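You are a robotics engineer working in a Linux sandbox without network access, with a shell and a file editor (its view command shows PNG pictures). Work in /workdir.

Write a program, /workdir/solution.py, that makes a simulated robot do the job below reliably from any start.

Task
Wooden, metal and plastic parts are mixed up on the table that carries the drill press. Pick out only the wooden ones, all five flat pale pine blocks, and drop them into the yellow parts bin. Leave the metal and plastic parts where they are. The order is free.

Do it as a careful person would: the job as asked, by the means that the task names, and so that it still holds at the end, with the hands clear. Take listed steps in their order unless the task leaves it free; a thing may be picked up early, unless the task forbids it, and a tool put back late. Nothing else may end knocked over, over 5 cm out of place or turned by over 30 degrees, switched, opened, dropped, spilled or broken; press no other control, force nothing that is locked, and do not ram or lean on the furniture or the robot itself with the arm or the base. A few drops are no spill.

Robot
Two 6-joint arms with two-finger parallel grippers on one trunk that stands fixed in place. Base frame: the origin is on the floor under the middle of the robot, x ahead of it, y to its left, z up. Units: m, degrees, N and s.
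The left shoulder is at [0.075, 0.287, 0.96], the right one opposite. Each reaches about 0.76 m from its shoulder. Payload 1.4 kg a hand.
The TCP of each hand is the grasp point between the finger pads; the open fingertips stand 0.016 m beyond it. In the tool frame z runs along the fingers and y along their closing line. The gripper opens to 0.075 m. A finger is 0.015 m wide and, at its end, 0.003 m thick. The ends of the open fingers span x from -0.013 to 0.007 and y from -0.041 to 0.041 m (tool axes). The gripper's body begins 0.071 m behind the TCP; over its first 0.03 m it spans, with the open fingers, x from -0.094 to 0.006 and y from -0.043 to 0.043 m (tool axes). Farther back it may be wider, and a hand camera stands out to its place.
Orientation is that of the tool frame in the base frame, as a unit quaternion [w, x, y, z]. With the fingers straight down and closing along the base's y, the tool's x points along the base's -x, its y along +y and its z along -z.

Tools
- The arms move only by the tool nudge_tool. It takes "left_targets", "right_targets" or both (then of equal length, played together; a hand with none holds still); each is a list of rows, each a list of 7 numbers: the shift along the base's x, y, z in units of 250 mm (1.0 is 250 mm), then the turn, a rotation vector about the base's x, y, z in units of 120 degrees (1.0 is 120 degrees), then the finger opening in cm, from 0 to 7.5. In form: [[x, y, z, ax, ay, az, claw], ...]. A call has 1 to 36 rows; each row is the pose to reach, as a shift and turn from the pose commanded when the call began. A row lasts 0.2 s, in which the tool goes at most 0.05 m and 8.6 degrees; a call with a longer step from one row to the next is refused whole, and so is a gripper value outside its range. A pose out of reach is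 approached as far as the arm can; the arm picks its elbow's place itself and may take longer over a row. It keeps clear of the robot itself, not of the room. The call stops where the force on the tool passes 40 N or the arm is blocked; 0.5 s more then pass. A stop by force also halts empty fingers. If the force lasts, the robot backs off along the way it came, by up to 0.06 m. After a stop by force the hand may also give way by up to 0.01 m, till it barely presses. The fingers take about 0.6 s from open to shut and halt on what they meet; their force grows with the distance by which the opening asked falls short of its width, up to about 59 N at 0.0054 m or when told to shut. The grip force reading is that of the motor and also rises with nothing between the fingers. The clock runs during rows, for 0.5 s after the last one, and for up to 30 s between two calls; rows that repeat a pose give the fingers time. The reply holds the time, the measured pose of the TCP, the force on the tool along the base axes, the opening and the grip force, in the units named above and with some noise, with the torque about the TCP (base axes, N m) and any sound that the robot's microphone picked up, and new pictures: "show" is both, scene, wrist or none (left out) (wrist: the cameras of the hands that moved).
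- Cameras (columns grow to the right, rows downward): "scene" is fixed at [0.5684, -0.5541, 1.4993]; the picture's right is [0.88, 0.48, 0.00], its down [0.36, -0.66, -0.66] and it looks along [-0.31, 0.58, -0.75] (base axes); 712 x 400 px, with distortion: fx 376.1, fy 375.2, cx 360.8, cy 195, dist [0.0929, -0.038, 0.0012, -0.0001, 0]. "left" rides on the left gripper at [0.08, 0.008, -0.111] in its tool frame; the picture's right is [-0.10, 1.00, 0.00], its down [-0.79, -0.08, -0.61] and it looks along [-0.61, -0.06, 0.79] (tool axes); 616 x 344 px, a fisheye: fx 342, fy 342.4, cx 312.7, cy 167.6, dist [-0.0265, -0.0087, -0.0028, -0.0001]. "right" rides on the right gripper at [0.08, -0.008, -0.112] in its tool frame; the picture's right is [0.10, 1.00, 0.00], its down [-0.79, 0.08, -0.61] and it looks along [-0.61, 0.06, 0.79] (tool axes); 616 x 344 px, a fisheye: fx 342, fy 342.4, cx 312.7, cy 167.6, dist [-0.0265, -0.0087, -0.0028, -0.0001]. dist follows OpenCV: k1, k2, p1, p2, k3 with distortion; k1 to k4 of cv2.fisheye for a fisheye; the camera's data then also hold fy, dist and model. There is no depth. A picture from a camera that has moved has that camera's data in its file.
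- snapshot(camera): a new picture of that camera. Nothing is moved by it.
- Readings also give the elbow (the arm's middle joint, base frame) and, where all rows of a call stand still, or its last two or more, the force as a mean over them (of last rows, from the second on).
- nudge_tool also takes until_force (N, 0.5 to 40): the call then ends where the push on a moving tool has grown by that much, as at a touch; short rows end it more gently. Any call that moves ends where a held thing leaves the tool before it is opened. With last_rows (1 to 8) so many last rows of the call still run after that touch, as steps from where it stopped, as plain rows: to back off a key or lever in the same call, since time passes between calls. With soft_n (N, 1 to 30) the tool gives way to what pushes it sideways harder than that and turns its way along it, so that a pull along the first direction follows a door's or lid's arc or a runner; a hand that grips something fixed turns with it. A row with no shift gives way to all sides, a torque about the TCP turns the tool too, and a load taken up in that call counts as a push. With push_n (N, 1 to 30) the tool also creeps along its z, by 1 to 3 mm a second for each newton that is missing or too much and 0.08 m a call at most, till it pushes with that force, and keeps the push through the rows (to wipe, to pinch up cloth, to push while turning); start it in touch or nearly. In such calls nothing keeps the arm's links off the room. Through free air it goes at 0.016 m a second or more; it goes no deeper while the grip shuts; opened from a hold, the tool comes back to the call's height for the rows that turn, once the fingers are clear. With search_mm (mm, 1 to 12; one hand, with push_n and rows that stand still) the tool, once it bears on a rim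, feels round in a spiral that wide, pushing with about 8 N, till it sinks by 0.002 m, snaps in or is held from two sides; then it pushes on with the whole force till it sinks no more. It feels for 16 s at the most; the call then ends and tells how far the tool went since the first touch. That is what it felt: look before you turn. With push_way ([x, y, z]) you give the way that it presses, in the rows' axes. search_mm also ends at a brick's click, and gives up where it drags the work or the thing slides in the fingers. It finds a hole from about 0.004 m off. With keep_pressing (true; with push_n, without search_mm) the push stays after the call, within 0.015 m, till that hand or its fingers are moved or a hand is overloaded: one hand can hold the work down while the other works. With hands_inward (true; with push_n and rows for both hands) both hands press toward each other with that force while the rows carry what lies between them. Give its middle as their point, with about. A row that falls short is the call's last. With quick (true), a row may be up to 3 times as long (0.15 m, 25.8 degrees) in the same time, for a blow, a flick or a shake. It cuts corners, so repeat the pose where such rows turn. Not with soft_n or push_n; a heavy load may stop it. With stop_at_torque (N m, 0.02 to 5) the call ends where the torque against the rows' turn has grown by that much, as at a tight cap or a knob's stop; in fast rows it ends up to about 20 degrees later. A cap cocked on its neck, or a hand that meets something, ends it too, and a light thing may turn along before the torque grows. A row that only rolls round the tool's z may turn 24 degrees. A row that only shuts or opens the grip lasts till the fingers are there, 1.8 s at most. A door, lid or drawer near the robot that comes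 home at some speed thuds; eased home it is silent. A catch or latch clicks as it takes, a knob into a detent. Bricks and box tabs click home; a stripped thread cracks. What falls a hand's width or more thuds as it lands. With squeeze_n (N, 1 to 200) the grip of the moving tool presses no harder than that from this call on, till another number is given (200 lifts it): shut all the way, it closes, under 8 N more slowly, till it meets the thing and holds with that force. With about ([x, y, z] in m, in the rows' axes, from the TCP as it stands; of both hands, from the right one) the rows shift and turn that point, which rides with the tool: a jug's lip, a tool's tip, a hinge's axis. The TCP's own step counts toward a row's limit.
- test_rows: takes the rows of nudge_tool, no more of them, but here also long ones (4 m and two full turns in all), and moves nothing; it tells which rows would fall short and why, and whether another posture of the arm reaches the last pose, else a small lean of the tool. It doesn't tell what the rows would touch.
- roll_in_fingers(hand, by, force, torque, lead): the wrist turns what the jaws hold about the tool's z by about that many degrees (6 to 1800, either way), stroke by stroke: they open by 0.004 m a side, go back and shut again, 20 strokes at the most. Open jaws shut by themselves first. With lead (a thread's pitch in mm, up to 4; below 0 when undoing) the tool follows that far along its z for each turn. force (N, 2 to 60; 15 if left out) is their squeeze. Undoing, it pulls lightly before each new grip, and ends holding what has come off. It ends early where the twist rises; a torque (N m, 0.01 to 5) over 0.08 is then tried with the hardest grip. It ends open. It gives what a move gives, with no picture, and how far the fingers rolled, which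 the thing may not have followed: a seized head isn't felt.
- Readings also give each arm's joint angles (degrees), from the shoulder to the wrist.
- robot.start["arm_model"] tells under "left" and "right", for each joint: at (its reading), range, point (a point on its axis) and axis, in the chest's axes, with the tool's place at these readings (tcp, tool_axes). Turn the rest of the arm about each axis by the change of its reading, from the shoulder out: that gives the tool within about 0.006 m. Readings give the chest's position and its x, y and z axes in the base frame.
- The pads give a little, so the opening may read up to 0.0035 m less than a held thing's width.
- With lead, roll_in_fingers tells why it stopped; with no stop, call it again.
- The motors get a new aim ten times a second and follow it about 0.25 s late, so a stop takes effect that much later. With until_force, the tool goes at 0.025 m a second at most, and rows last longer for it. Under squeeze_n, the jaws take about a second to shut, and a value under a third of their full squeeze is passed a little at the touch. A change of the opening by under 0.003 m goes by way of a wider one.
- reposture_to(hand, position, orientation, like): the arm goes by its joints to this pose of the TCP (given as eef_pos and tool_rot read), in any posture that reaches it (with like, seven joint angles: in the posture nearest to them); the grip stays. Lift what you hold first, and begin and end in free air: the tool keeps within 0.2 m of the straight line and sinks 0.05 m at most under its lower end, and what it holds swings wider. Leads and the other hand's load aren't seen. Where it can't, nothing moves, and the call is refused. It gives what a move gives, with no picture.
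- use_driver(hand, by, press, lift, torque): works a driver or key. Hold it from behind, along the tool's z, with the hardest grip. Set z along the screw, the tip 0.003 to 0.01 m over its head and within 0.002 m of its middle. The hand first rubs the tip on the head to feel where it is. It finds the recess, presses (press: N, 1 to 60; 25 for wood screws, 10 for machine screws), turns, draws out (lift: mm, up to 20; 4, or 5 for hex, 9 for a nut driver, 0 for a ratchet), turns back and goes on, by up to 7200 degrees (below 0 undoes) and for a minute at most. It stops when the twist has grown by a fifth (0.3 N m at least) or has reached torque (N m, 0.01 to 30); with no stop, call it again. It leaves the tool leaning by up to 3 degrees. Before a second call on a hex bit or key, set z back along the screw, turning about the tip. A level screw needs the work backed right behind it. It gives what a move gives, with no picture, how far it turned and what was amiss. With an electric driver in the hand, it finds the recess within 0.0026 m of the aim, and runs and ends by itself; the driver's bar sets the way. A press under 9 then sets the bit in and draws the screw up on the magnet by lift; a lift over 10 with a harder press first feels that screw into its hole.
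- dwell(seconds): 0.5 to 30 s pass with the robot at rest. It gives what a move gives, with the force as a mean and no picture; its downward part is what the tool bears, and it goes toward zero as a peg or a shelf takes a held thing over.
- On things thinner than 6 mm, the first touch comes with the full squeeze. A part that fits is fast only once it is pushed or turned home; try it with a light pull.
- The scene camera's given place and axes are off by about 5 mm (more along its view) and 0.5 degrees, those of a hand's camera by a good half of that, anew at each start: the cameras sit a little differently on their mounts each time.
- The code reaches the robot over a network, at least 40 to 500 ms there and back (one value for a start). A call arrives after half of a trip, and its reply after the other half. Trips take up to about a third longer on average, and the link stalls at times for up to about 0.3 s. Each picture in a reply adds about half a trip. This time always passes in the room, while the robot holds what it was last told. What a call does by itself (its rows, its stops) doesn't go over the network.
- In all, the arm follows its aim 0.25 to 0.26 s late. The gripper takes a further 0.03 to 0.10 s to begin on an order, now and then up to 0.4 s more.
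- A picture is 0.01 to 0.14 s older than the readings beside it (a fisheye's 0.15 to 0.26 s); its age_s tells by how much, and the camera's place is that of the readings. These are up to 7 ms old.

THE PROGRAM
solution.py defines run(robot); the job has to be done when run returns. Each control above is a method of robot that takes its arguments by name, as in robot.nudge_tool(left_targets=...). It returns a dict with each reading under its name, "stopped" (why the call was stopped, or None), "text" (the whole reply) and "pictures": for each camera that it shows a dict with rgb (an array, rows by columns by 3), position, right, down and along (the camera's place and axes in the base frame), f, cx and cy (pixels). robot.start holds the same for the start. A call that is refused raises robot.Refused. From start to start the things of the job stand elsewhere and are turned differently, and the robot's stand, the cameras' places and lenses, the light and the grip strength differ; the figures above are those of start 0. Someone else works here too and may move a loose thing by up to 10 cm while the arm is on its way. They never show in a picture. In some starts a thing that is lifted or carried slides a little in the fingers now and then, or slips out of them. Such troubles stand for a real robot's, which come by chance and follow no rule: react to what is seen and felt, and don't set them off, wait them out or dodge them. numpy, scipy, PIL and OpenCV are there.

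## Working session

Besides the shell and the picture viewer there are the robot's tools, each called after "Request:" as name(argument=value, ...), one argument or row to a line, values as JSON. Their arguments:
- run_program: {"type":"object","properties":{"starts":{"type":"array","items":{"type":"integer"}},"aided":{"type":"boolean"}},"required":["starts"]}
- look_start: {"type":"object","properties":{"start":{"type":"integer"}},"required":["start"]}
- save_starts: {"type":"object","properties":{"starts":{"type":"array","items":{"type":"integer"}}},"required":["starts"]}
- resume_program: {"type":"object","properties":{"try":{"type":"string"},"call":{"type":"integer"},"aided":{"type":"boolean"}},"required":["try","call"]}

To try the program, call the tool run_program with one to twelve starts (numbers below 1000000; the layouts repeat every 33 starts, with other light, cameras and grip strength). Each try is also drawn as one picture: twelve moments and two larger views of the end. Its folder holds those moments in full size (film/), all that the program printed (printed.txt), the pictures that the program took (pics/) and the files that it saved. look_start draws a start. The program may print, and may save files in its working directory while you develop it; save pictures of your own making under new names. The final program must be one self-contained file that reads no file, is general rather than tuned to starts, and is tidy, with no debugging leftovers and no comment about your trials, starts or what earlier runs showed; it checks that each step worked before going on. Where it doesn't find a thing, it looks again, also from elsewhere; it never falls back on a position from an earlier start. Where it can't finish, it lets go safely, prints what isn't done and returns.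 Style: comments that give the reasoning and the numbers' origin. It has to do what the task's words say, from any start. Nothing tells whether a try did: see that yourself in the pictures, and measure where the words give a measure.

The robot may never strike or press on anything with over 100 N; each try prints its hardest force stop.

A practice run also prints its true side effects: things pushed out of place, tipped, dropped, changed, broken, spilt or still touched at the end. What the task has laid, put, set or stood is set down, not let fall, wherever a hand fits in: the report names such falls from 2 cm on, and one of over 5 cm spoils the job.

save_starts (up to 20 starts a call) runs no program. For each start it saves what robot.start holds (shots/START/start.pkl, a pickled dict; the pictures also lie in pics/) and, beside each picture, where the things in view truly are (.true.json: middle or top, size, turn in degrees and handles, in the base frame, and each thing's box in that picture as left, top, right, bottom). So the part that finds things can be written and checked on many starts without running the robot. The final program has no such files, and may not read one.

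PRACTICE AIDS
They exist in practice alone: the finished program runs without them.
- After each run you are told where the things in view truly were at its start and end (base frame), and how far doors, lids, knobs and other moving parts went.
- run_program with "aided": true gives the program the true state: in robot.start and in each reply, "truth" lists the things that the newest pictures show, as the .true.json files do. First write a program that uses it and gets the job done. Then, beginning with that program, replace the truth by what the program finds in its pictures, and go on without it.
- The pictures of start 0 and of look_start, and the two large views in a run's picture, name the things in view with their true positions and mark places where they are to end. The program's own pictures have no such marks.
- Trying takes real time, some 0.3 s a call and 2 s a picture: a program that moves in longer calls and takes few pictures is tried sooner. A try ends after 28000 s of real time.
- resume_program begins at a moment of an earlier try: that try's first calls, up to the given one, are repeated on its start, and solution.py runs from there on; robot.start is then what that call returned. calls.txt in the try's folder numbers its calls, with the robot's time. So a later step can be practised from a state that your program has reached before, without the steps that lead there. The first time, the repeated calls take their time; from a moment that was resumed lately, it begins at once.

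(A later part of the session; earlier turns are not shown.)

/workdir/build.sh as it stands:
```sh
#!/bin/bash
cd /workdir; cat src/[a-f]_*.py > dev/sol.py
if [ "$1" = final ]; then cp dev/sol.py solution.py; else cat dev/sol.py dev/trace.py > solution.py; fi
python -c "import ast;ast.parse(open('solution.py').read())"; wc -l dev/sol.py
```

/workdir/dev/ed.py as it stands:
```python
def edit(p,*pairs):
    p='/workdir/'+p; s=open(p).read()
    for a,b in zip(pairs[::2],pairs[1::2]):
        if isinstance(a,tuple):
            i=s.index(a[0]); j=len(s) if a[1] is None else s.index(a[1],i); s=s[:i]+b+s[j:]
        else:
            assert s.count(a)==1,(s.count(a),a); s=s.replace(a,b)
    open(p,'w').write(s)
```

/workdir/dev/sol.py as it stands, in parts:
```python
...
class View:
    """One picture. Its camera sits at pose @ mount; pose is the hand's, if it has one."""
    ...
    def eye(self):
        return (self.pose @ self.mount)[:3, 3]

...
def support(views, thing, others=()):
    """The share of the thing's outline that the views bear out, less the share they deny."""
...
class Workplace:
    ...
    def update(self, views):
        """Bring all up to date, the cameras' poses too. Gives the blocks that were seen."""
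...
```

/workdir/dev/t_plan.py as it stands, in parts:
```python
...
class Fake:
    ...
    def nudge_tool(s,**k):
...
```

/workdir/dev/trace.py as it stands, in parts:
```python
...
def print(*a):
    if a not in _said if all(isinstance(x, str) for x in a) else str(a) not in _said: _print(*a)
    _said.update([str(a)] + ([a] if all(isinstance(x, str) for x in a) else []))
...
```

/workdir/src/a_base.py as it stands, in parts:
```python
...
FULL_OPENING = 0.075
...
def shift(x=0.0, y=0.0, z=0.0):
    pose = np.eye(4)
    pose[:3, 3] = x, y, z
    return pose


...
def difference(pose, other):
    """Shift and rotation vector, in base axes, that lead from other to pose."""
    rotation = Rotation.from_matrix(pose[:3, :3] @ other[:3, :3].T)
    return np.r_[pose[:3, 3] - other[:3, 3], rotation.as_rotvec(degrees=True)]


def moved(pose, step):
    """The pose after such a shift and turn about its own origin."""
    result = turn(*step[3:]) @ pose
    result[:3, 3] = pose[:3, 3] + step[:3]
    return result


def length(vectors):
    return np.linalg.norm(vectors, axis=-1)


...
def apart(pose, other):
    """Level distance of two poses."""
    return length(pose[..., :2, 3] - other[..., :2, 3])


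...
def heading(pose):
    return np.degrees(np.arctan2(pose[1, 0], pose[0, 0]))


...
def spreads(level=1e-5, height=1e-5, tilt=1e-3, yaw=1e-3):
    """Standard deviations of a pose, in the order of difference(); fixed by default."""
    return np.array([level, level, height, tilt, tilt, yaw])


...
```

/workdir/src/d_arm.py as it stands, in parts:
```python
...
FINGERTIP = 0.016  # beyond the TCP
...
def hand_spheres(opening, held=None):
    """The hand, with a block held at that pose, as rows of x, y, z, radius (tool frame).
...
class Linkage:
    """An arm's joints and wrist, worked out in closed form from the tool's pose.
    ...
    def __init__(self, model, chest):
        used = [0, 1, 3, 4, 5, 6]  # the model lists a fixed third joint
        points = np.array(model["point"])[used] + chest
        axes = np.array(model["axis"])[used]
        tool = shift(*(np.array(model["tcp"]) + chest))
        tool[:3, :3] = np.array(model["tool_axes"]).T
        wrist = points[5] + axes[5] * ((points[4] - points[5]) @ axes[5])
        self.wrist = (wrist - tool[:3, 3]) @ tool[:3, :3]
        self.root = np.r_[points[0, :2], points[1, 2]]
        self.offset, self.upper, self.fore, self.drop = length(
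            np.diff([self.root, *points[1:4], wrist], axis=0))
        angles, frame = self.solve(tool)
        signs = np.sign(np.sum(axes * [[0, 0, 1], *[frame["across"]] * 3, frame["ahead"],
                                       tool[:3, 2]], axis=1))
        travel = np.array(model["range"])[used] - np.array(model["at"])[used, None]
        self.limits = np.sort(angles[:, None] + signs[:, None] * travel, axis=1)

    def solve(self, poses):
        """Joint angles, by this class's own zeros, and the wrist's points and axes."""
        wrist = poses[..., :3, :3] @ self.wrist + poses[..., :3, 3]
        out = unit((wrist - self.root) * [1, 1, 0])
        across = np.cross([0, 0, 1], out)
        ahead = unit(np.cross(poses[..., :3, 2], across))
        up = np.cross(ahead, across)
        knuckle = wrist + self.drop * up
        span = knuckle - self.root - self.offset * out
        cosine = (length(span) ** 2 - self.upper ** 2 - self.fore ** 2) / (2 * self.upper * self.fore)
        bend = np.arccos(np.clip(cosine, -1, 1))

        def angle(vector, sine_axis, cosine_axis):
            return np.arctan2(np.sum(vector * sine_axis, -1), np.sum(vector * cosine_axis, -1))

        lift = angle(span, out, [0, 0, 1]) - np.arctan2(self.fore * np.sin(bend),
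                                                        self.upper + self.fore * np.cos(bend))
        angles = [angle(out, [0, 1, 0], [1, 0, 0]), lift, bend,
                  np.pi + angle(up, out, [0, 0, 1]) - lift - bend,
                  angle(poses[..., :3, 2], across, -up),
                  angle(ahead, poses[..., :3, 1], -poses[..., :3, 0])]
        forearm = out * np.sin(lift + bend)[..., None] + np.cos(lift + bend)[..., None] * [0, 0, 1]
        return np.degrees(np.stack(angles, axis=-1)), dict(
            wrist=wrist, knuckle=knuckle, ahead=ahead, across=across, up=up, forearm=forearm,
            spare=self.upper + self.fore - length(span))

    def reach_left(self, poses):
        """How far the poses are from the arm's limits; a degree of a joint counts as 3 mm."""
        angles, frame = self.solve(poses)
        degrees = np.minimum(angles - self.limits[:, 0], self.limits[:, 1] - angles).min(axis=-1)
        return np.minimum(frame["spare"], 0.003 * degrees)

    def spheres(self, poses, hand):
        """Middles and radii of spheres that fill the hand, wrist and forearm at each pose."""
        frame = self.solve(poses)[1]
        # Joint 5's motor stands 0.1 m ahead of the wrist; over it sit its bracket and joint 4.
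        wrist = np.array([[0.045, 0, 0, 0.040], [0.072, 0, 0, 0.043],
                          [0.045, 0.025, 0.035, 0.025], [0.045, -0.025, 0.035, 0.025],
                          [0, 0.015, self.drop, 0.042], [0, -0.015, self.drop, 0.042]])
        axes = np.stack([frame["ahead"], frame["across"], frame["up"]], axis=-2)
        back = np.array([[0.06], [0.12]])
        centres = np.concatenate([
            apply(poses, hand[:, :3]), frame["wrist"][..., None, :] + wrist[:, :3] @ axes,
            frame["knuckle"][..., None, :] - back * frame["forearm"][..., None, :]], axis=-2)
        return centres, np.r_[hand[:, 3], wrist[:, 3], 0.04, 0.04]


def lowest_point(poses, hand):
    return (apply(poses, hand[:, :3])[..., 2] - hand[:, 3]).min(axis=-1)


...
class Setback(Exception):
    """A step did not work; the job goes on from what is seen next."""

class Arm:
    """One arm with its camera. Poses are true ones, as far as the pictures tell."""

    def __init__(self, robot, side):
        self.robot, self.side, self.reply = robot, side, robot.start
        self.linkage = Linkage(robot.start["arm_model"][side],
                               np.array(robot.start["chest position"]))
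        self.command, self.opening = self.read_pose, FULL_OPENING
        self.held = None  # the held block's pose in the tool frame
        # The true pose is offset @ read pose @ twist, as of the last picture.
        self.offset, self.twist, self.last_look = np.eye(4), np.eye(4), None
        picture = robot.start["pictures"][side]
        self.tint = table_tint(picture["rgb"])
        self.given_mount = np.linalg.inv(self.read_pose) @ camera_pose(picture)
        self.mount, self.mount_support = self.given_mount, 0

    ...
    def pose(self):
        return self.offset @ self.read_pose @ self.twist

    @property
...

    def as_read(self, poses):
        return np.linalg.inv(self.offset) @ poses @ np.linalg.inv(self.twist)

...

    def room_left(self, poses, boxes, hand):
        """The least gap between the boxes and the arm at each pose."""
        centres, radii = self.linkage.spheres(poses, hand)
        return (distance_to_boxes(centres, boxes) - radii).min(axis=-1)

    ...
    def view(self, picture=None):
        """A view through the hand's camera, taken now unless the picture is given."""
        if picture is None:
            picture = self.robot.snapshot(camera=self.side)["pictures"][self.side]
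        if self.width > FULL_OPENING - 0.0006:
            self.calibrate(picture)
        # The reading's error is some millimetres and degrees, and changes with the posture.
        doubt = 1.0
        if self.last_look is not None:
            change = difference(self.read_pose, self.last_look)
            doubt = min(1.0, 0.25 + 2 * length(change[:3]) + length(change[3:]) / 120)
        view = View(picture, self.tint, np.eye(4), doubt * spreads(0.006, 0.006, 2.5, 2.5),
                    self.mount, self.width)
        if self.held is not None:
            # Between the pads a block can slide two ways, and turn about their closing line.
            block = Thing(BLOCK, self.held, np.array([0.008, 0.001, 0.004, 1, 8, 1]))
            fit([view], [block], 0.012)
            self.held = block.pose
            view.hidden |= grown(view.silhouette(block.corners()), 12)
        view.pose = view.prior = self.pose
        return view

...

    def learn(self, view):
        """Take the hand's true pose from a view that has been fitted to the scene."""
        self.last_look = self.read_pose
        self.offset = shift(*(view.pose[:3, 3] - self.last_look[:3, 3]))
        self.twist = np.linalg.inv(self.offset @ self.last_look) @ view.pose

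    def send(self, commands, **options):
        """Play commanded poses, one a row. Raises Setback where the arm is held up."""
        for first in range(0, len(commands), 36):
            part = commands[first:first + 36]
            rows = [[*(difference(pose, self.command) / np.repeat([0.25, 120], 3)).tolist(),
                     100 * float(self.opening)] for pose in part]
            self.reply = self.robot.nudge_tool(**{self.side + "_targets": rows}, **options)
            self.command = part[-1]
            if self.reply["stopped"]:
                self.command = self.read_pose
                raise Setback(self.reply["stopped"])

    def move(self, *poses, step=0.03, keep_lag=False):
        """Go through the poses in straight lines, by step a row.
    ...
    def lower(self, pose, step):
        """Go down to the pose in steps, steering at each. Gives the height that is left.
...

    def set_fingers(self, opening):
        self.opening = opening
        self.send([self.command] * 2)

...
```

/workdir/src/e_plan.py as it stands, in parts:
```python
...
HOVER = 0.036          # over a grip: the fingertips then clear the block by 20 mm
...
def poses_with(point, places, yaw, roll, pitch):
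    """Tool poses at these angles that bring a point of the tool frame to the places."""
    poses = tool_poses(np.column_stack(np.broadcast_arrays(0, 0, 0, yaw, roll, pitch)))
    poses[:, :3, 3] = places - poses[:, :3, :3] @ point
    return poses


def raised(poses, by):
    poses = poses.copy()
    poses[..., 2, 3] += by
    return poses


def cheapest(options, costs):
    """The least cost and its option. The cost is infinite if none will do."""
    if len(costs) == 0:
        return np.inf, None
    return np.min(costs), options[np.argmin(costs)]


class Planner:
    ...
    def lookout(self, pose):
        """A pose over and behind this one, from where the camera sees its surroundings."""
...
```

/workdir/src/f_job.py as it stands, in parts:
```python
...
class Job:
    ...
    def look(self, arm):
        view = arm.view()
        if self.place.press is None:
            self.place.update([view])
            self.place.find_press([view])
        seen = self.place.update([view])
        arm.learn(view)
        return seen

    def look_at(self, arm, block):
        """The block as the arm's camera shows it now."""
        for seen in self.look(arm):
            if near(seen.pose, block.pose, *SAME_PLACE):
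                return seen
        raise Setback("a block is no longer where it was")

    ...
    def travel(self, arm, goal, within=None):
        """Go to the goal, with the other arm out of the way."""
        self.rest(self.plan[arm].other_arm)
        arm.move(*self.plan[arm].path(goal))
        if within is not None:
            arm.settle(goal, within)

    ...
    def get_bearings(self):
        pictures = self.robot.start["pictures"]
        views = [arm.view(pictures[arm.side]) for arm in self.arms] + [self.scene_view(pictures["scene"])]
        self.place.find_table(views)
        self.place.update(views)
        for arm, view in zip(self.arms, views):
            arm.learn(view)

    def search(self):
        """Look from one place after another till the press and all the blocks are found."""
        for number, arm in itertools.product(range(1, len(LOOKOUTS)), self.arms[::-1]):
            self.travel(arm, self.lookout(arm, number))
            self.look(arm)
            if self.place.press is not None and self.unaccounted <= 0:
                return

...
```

```bash
cd /workdir; grep -h -m1 -o "marks \[([^]]*), (.*)\] parts" runs/00[78]*/trace.txt; cp -r src src_v2; cat > dev/e1.py <<'E'
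from ed import edit
edit('src/d_arm.py',
'''        signs = np.sign(np.sum(axes * [[0, 0, 1], *[frame["across"]] * 3, frame["ahead"],
                                       tool[:3, 2]], axis=1))
''','''        signs = np.sign(np.sum(axes * self.jacobian(tool)[3:].T, axis=1))
''',
'''        angles, frame = self.solve(tool)
''','',
'''np.sort(angles[:, None] + signs''','''np.sort(self.solve(tool)[0][:, None] + signs''',
'''        span = knuckle - self.root - self.offset * out
''','''        shoulder = self.root + self.offset * out
        span = knuckle - shoulder
''',
('''        return np.degrees(np.stack(angles, axis=-1)), dict(''','''    def spheres(self'''),
'''        return np.degrees(np.stack(angles, axis=-1)), dict(
            shoulder=shoulder, knuckle=knuckle, wrist=wrist, forearm=forearm, ahead=ahead,
            across=across, up=up, spare=self.upper + self.fore - length(span))

    def jacobian(self, pose):
        """The tool's shift and turn for one degree of each joint; a column a joint."""
        frame = self.solve(pose)[1]
        elbow = frame["knuckle"] - self.fore * frame["forearm"]
        points = [self.root, frame["shoulder"], elbow, frame["knuckle"], *[frame["wrist"]] * 2]
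        axes = [[0, 0, 1], *[frame["across"]] * 3, frame["ahead"], pose[:3, 2]]
        return np.c_[np.radians(np.cross(axes, pose[:3, 3] - points)), axes].T

    def reach_left(self, poses, offsets):
        """How far the poses are from the arm's limits; a degree of a joint counts as 3 mm."""
        angles, frame = self.solve(poses)
        low, high = self.limits.T + offsets
        return np.minimum(frame["spare"], 0.003 * np.minimum(angles - low, high - angles).min(axis=-1))

''',
('''class Arm:''','''        picture = robot.start["pictures"][side]'''),
'''class ReadingError:
    """How a hand's true pose differs from the one that is read.

    Most of it comes from a fixed offset in each joint, found by least squares
    over all looks. What the last look leaves over is trusted near that look only.
    """
    AT_FIRST = spreads(0.006, 0.006, 3, 3)     # "some millimetres and 2 to 6 degrees"
    LEFT_OVER = spreads(0.004, 0.004, 0.8, 0.8)  # from sag and play, which no offset explains

    def __init__(self, linkage, pose):
        self.linkage, self.sums = linkage, np.eye(6, 7) / 3 ** 2
        self.learn(pose, pose, self.AT_FIRST)

    def learn(self, read, true, spread):
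        error, jacobian = difference(true, read), self.linkage.jacobian(read)
        self.sums += jacobian.T / spread ** 2 @ np.c_[jacobian, error]
        self.covariance = np.linalg.inv(self.sums[:, :6])
        self.offsets = self.covariance @ self.sums[:, 6]
        self.last, self.remainder = read, error - jacobian @ self.offsets

    def nearness(self, read):
        return np.exp(-length(difference(read, self.last) / np.repeat([0.15, 60], 3)) ** 2)

    def at(self, read):
        return self.linkage.jacobian(read) @ self.offsets + self.nearness(read) * self.remainder

    def spread(self, read):
        jacobian = self.linkage.jacobian(read)
        return np.sqrt(np.diag(jacobian @ self.covariance @ jacobian.T)
                       + (1 - 0.8 * self.nearness(read)) * self.LEFT_OVER ** 2)


class Arm:
    """One arm with its camera. Poses are true ones, as far as the pictures tell."""

    def __init__(self, robot, side):
        self.robot, self.side, self.reply = robot, side, robot.start
        self.linkage = Linkage(robot.start["arm_model"][side],
                               np.array(robot.start["chest position"]))
        self.error = ReadingError(self.linkage, self.read_pose)
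        self.command, self.opening = self.read_pose, FULL_OPENING
        self.held = None  # the held block's pose in the tool frame
''',
'''        return self.offset @ self.read_pose @ self.twist
''','''        return moved(self.read_pose, self.error.at(self.read_pose))
''',
('''    def as_read(self, poses):''','''    def room_left'''),
'''    def as_read(self, pose):
        return moved(pose, -self.error.at(moved(pose, -self.error.at(pose))))

    def reach_left(self, poses):
        return self.linkage.reach_left(poses, self.error.offsets)

''',
('''        # The reading's error is some''','''        if self.held is not None:
            # Between'''),
'''        view = View(picture, self.tint, np.eye(4), self.error.spread(self.read_pose),
                    self.mount, self.width)
''',
('''    def learn(self, view):''','''    def send('''),
'''    def learn(self, view, things):
        """Take the hand's true pose from a fitted view; the more it shows, the more it counts."""
        shown = np.clip(sum(support([view], thing, things) for thing in things), 0.01, 1)
        self.error.learn(self.read_pose, view.pose, self.error.LEFT_OVER / np.sqrt(shown))

''',
'''            self.reply = self.robot.nudge_tool(**{self.side + "_targets": rows}, **options)
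''','''            try:
                self.reply = self.robot.nudge_tool(**{self.side + "_targets": rows})
            except self.robot.Refused as refusal:
                raise Setback(str(refusal)) from refusal
''',
'def send(self, commands, **options):','def send(self, commands):',
'''        for first in range(0, len(commands), 36):
            part = commands[first:first + 36]
''','''        for done in range(0, len(commands), 36):
            part = commands[done:done + 36]
''',
'''    def set_fingers(self''','''    def press(self):
        """Go on down till the tool no longer follows; the soft joints then press with some 5 N."""
        for _ in range(4):
            height = self.pose[2, 3]
            self.send([raised(self.command, -0.007)])
            if height - self.pose[2, 3] < 0.0015:
                return
        raise Setback("the fingertips meet nothing")

    def set_fingers(self''')
edit('src/e_plan.py',('def raised(','def cheapest'),'')
edit('src/a_base.py','def length(vectors):','''def raised(poses, by):
    poses = poses.copy()
    poses[..., 2, 3] += by
    return poses


def length(vectors):''')
edit('src/f_job.py','''        seen = self.place.update([view])
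        arm.learn(view)''','''        seen = self.place.update([view])
        arm.learn(view, self.place.things)''','''            arm.learn(view)
''','''            arm.learn(view, self.place.things)
''')
E
cd dev; python e1.py; cd ..; ./build.sh; cat >> solution.py <<'E'

def _run(robot):
    j = Job(robot); j.get_bearings(); j.search(); arm = j.arms[0]; plan = j.plan[arm]; w = j.place
    block = min(w.blocks, key=lambda b: length(b.pose[:2, 3] - [.45, .05]))
    home = np.array([.44, .03])
    for k, (yaw, roll, pitch, opening) in enumerate([(-120, 0, 0, 0), (-120, 0, 15, 0), (-120, 0, 15, 0), (-60, 0, -15, 0), (-60, 0, -15, 0), (-100, 0, 25, 0), (-20, 0, -28, 0), (-20, 0, -28, 0), (-90, 15, 0, 0), (-90, 15, 0, 0), (-120, 0, 0, 0)]):
        p = poses_with([0, 0, FINGERTIP], block.pose[:3, 3], np.array([yaw]), roll, pitch)
        p = raised(p, w.table + .019 - lowest_point(p, hand_spheres(0)))[0]
        j.travel(arm, plan.lookout(p)); block = j.look_at(arm, block); b0 = block.pose
        p[:2, 3] = poses_with([0, 0, FINGERTIP], block.pose[:3, 3], np.array([yaw]), roll, pitch)[0, :2, 3]
        arm.set_fingers(opening)
        j.travel(arm, raised(p, .025), within=.004)
        arm.lower(raised(p, .004), .01); arm.press()
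        start = arm.pose; way = np.array([-.04 if b0[0, 3] > .43 else .04, .035 - b0[1, 3]])
        for share in (.25, .5, .75, 1, 1):
            aim = shift(*share * way) @ start; aim[2, 3] = arm.pose[2, 3]
            arm.move(aim, step=.006, keep_lag=True)
        went = (arm.pose - start)[:3] @ [0, 0, FINGERTIP, 1]; F = arm.reply['left_contact_force']
        arm.move(raised(arm.pose, HOVER)); arm.set_fingers(FULL_OPENING)
        j.travel(arm, plan.lookout(shift(*way) @ p))
        block = min(j.look(arm), key=lambda b: apart(b.pose, b0))
        print((yaw, roll, pitch), 'hand', went * 1e3, 'block', (block.pose - b0)[:2, 3] * 1e3, round(heading(block.pose) - heading(b0)), F)
E
```

```text
marks [(483, 157, -176), (746, 66, 89)] parts
marks [(387, 132, 1), (647, 27, 90)] parts
marks [(439, 145, 1), (702, 31, 90)] parts
marks [(420, 109, 1), (660, 23, 89)] parts
marks [(436, 174, 1), (697, 72, 90)] parts
marks [(374, 122, 12), (651, 26, 90)] parts
marks [(481, 164, -175), (745, 77, 89)] parts
marks [(439, 184, 0), (701, 72, 90)] parts
1400 dev/sol.py
```

Request:
run_program(
  starts=[0],
  aided=true,
)

```text
start 0: the program crashed; ended at 135 s after 100 calls; force stops 0; side effects: none; picture: runs/011_start0/film.png
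truly, at the start (base frame, m): pine blank middle [0.346, -0.241, 0.709], turned 172.0 degrees; parts bin middle [0.44, 0.186, 0.745], turned 90.0 degrees; pine blank middle [0.447, 0.049, 0.709], turned -44.0 degrees; pine blank middle [0.4, -0.074, 0.709], turned 85.0 degrees; pine blank middle [0.5, -0.219, 0.709], turned 79.0 degrees; pine blank middle [0.504, -0.074, 0.709], turned 9.0 degrees; sprocket middle [0.33, -0.124, 0.707], turned 90.0 degrees; battery connector middle [0.33, -0.024, 0.708], turned 90.0 degrees; wheel hub middle [0.62, -0.204, 0.709], turned 90.0 degrees
truly, at the end (base frame, m): pine blank middle [0.346, -0.241, 0.709], turned 172.0 degrees; parts bin middle [0.44, 0.186, 0.745], turned 90.0 degrees; pine blank middle [0.425, 0.038, 0.709], turned -46.0 degrees; pine blank middle [0.4, -0.074, 0.709], turned 85.0 degrees; pine blank middle [0.5, -0.219, 0.709], turned 79.0 degrees; pine blank middle [0.504, -0.074, 0.709], turned 9.0 degrees; battery connector middle [0.33, -0.024, 0.708], turned 90.0 degrees; sprocket middle [0.33, -0.124, 0.707], turned 90.0 degrees; wheel hub middle [0.62, -0.204, 0.709], turned 90.0 degrees; drill press cord middle [0.529, 0.405, 0.706]
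truly, parts that move: drill bit turns from 0 (shut) to 360 (open) degrees: 0 at the start, 0 to 0 on the way, 0 at the end
(-120, 0, 0) hand [-39.2 -14.9   0.6] block [-30.7  -7.3] -1 [5.4, -2.7, 4.2]
(-120, 0, 15) hand [41.3 -5.8 -0.8] block [30.8 -5.5] 0 [-5.0, 5.1, 3.2]
(-120, 0, 15) hand [-40.7   3.4   0.7] block [-22.9   4.3] 0 [3.1, -0.9, 2.6]
(-60, 0, -15) hand [41.9 -6.  -0.9] block [26.3 -7.2] 0 [3.3, -2.5, 4.4]
(-60, 0, -15) hand [-41.    1.    1.2] block [-25.7   3.8] 0 [5.6, -3.1, 4.1]
cpu 9 looks 14
Traceback (most recent call last):
  File "solution.py", line 1446, in run
    _run(robot)
    ~~~~^^^^^^^
  File "solution.py", line 1460, in _run
    j.travel(arm, raised(p, .025), within=.004)
    ~~~~~~~~^^^^^^^^^^^^^^^^^^^^^^^^^^^^^^^^^^^
  File "solution.py", line 1234, in travel
    arm.move(*self.plan[arm].path(goal))
              ~~~~~~~~~~~~~~~~~~~^^^^^^
  File "solution.py", line 1174, in path
    raise Setback("no free path")
<run_path>.Setback: no free path
```

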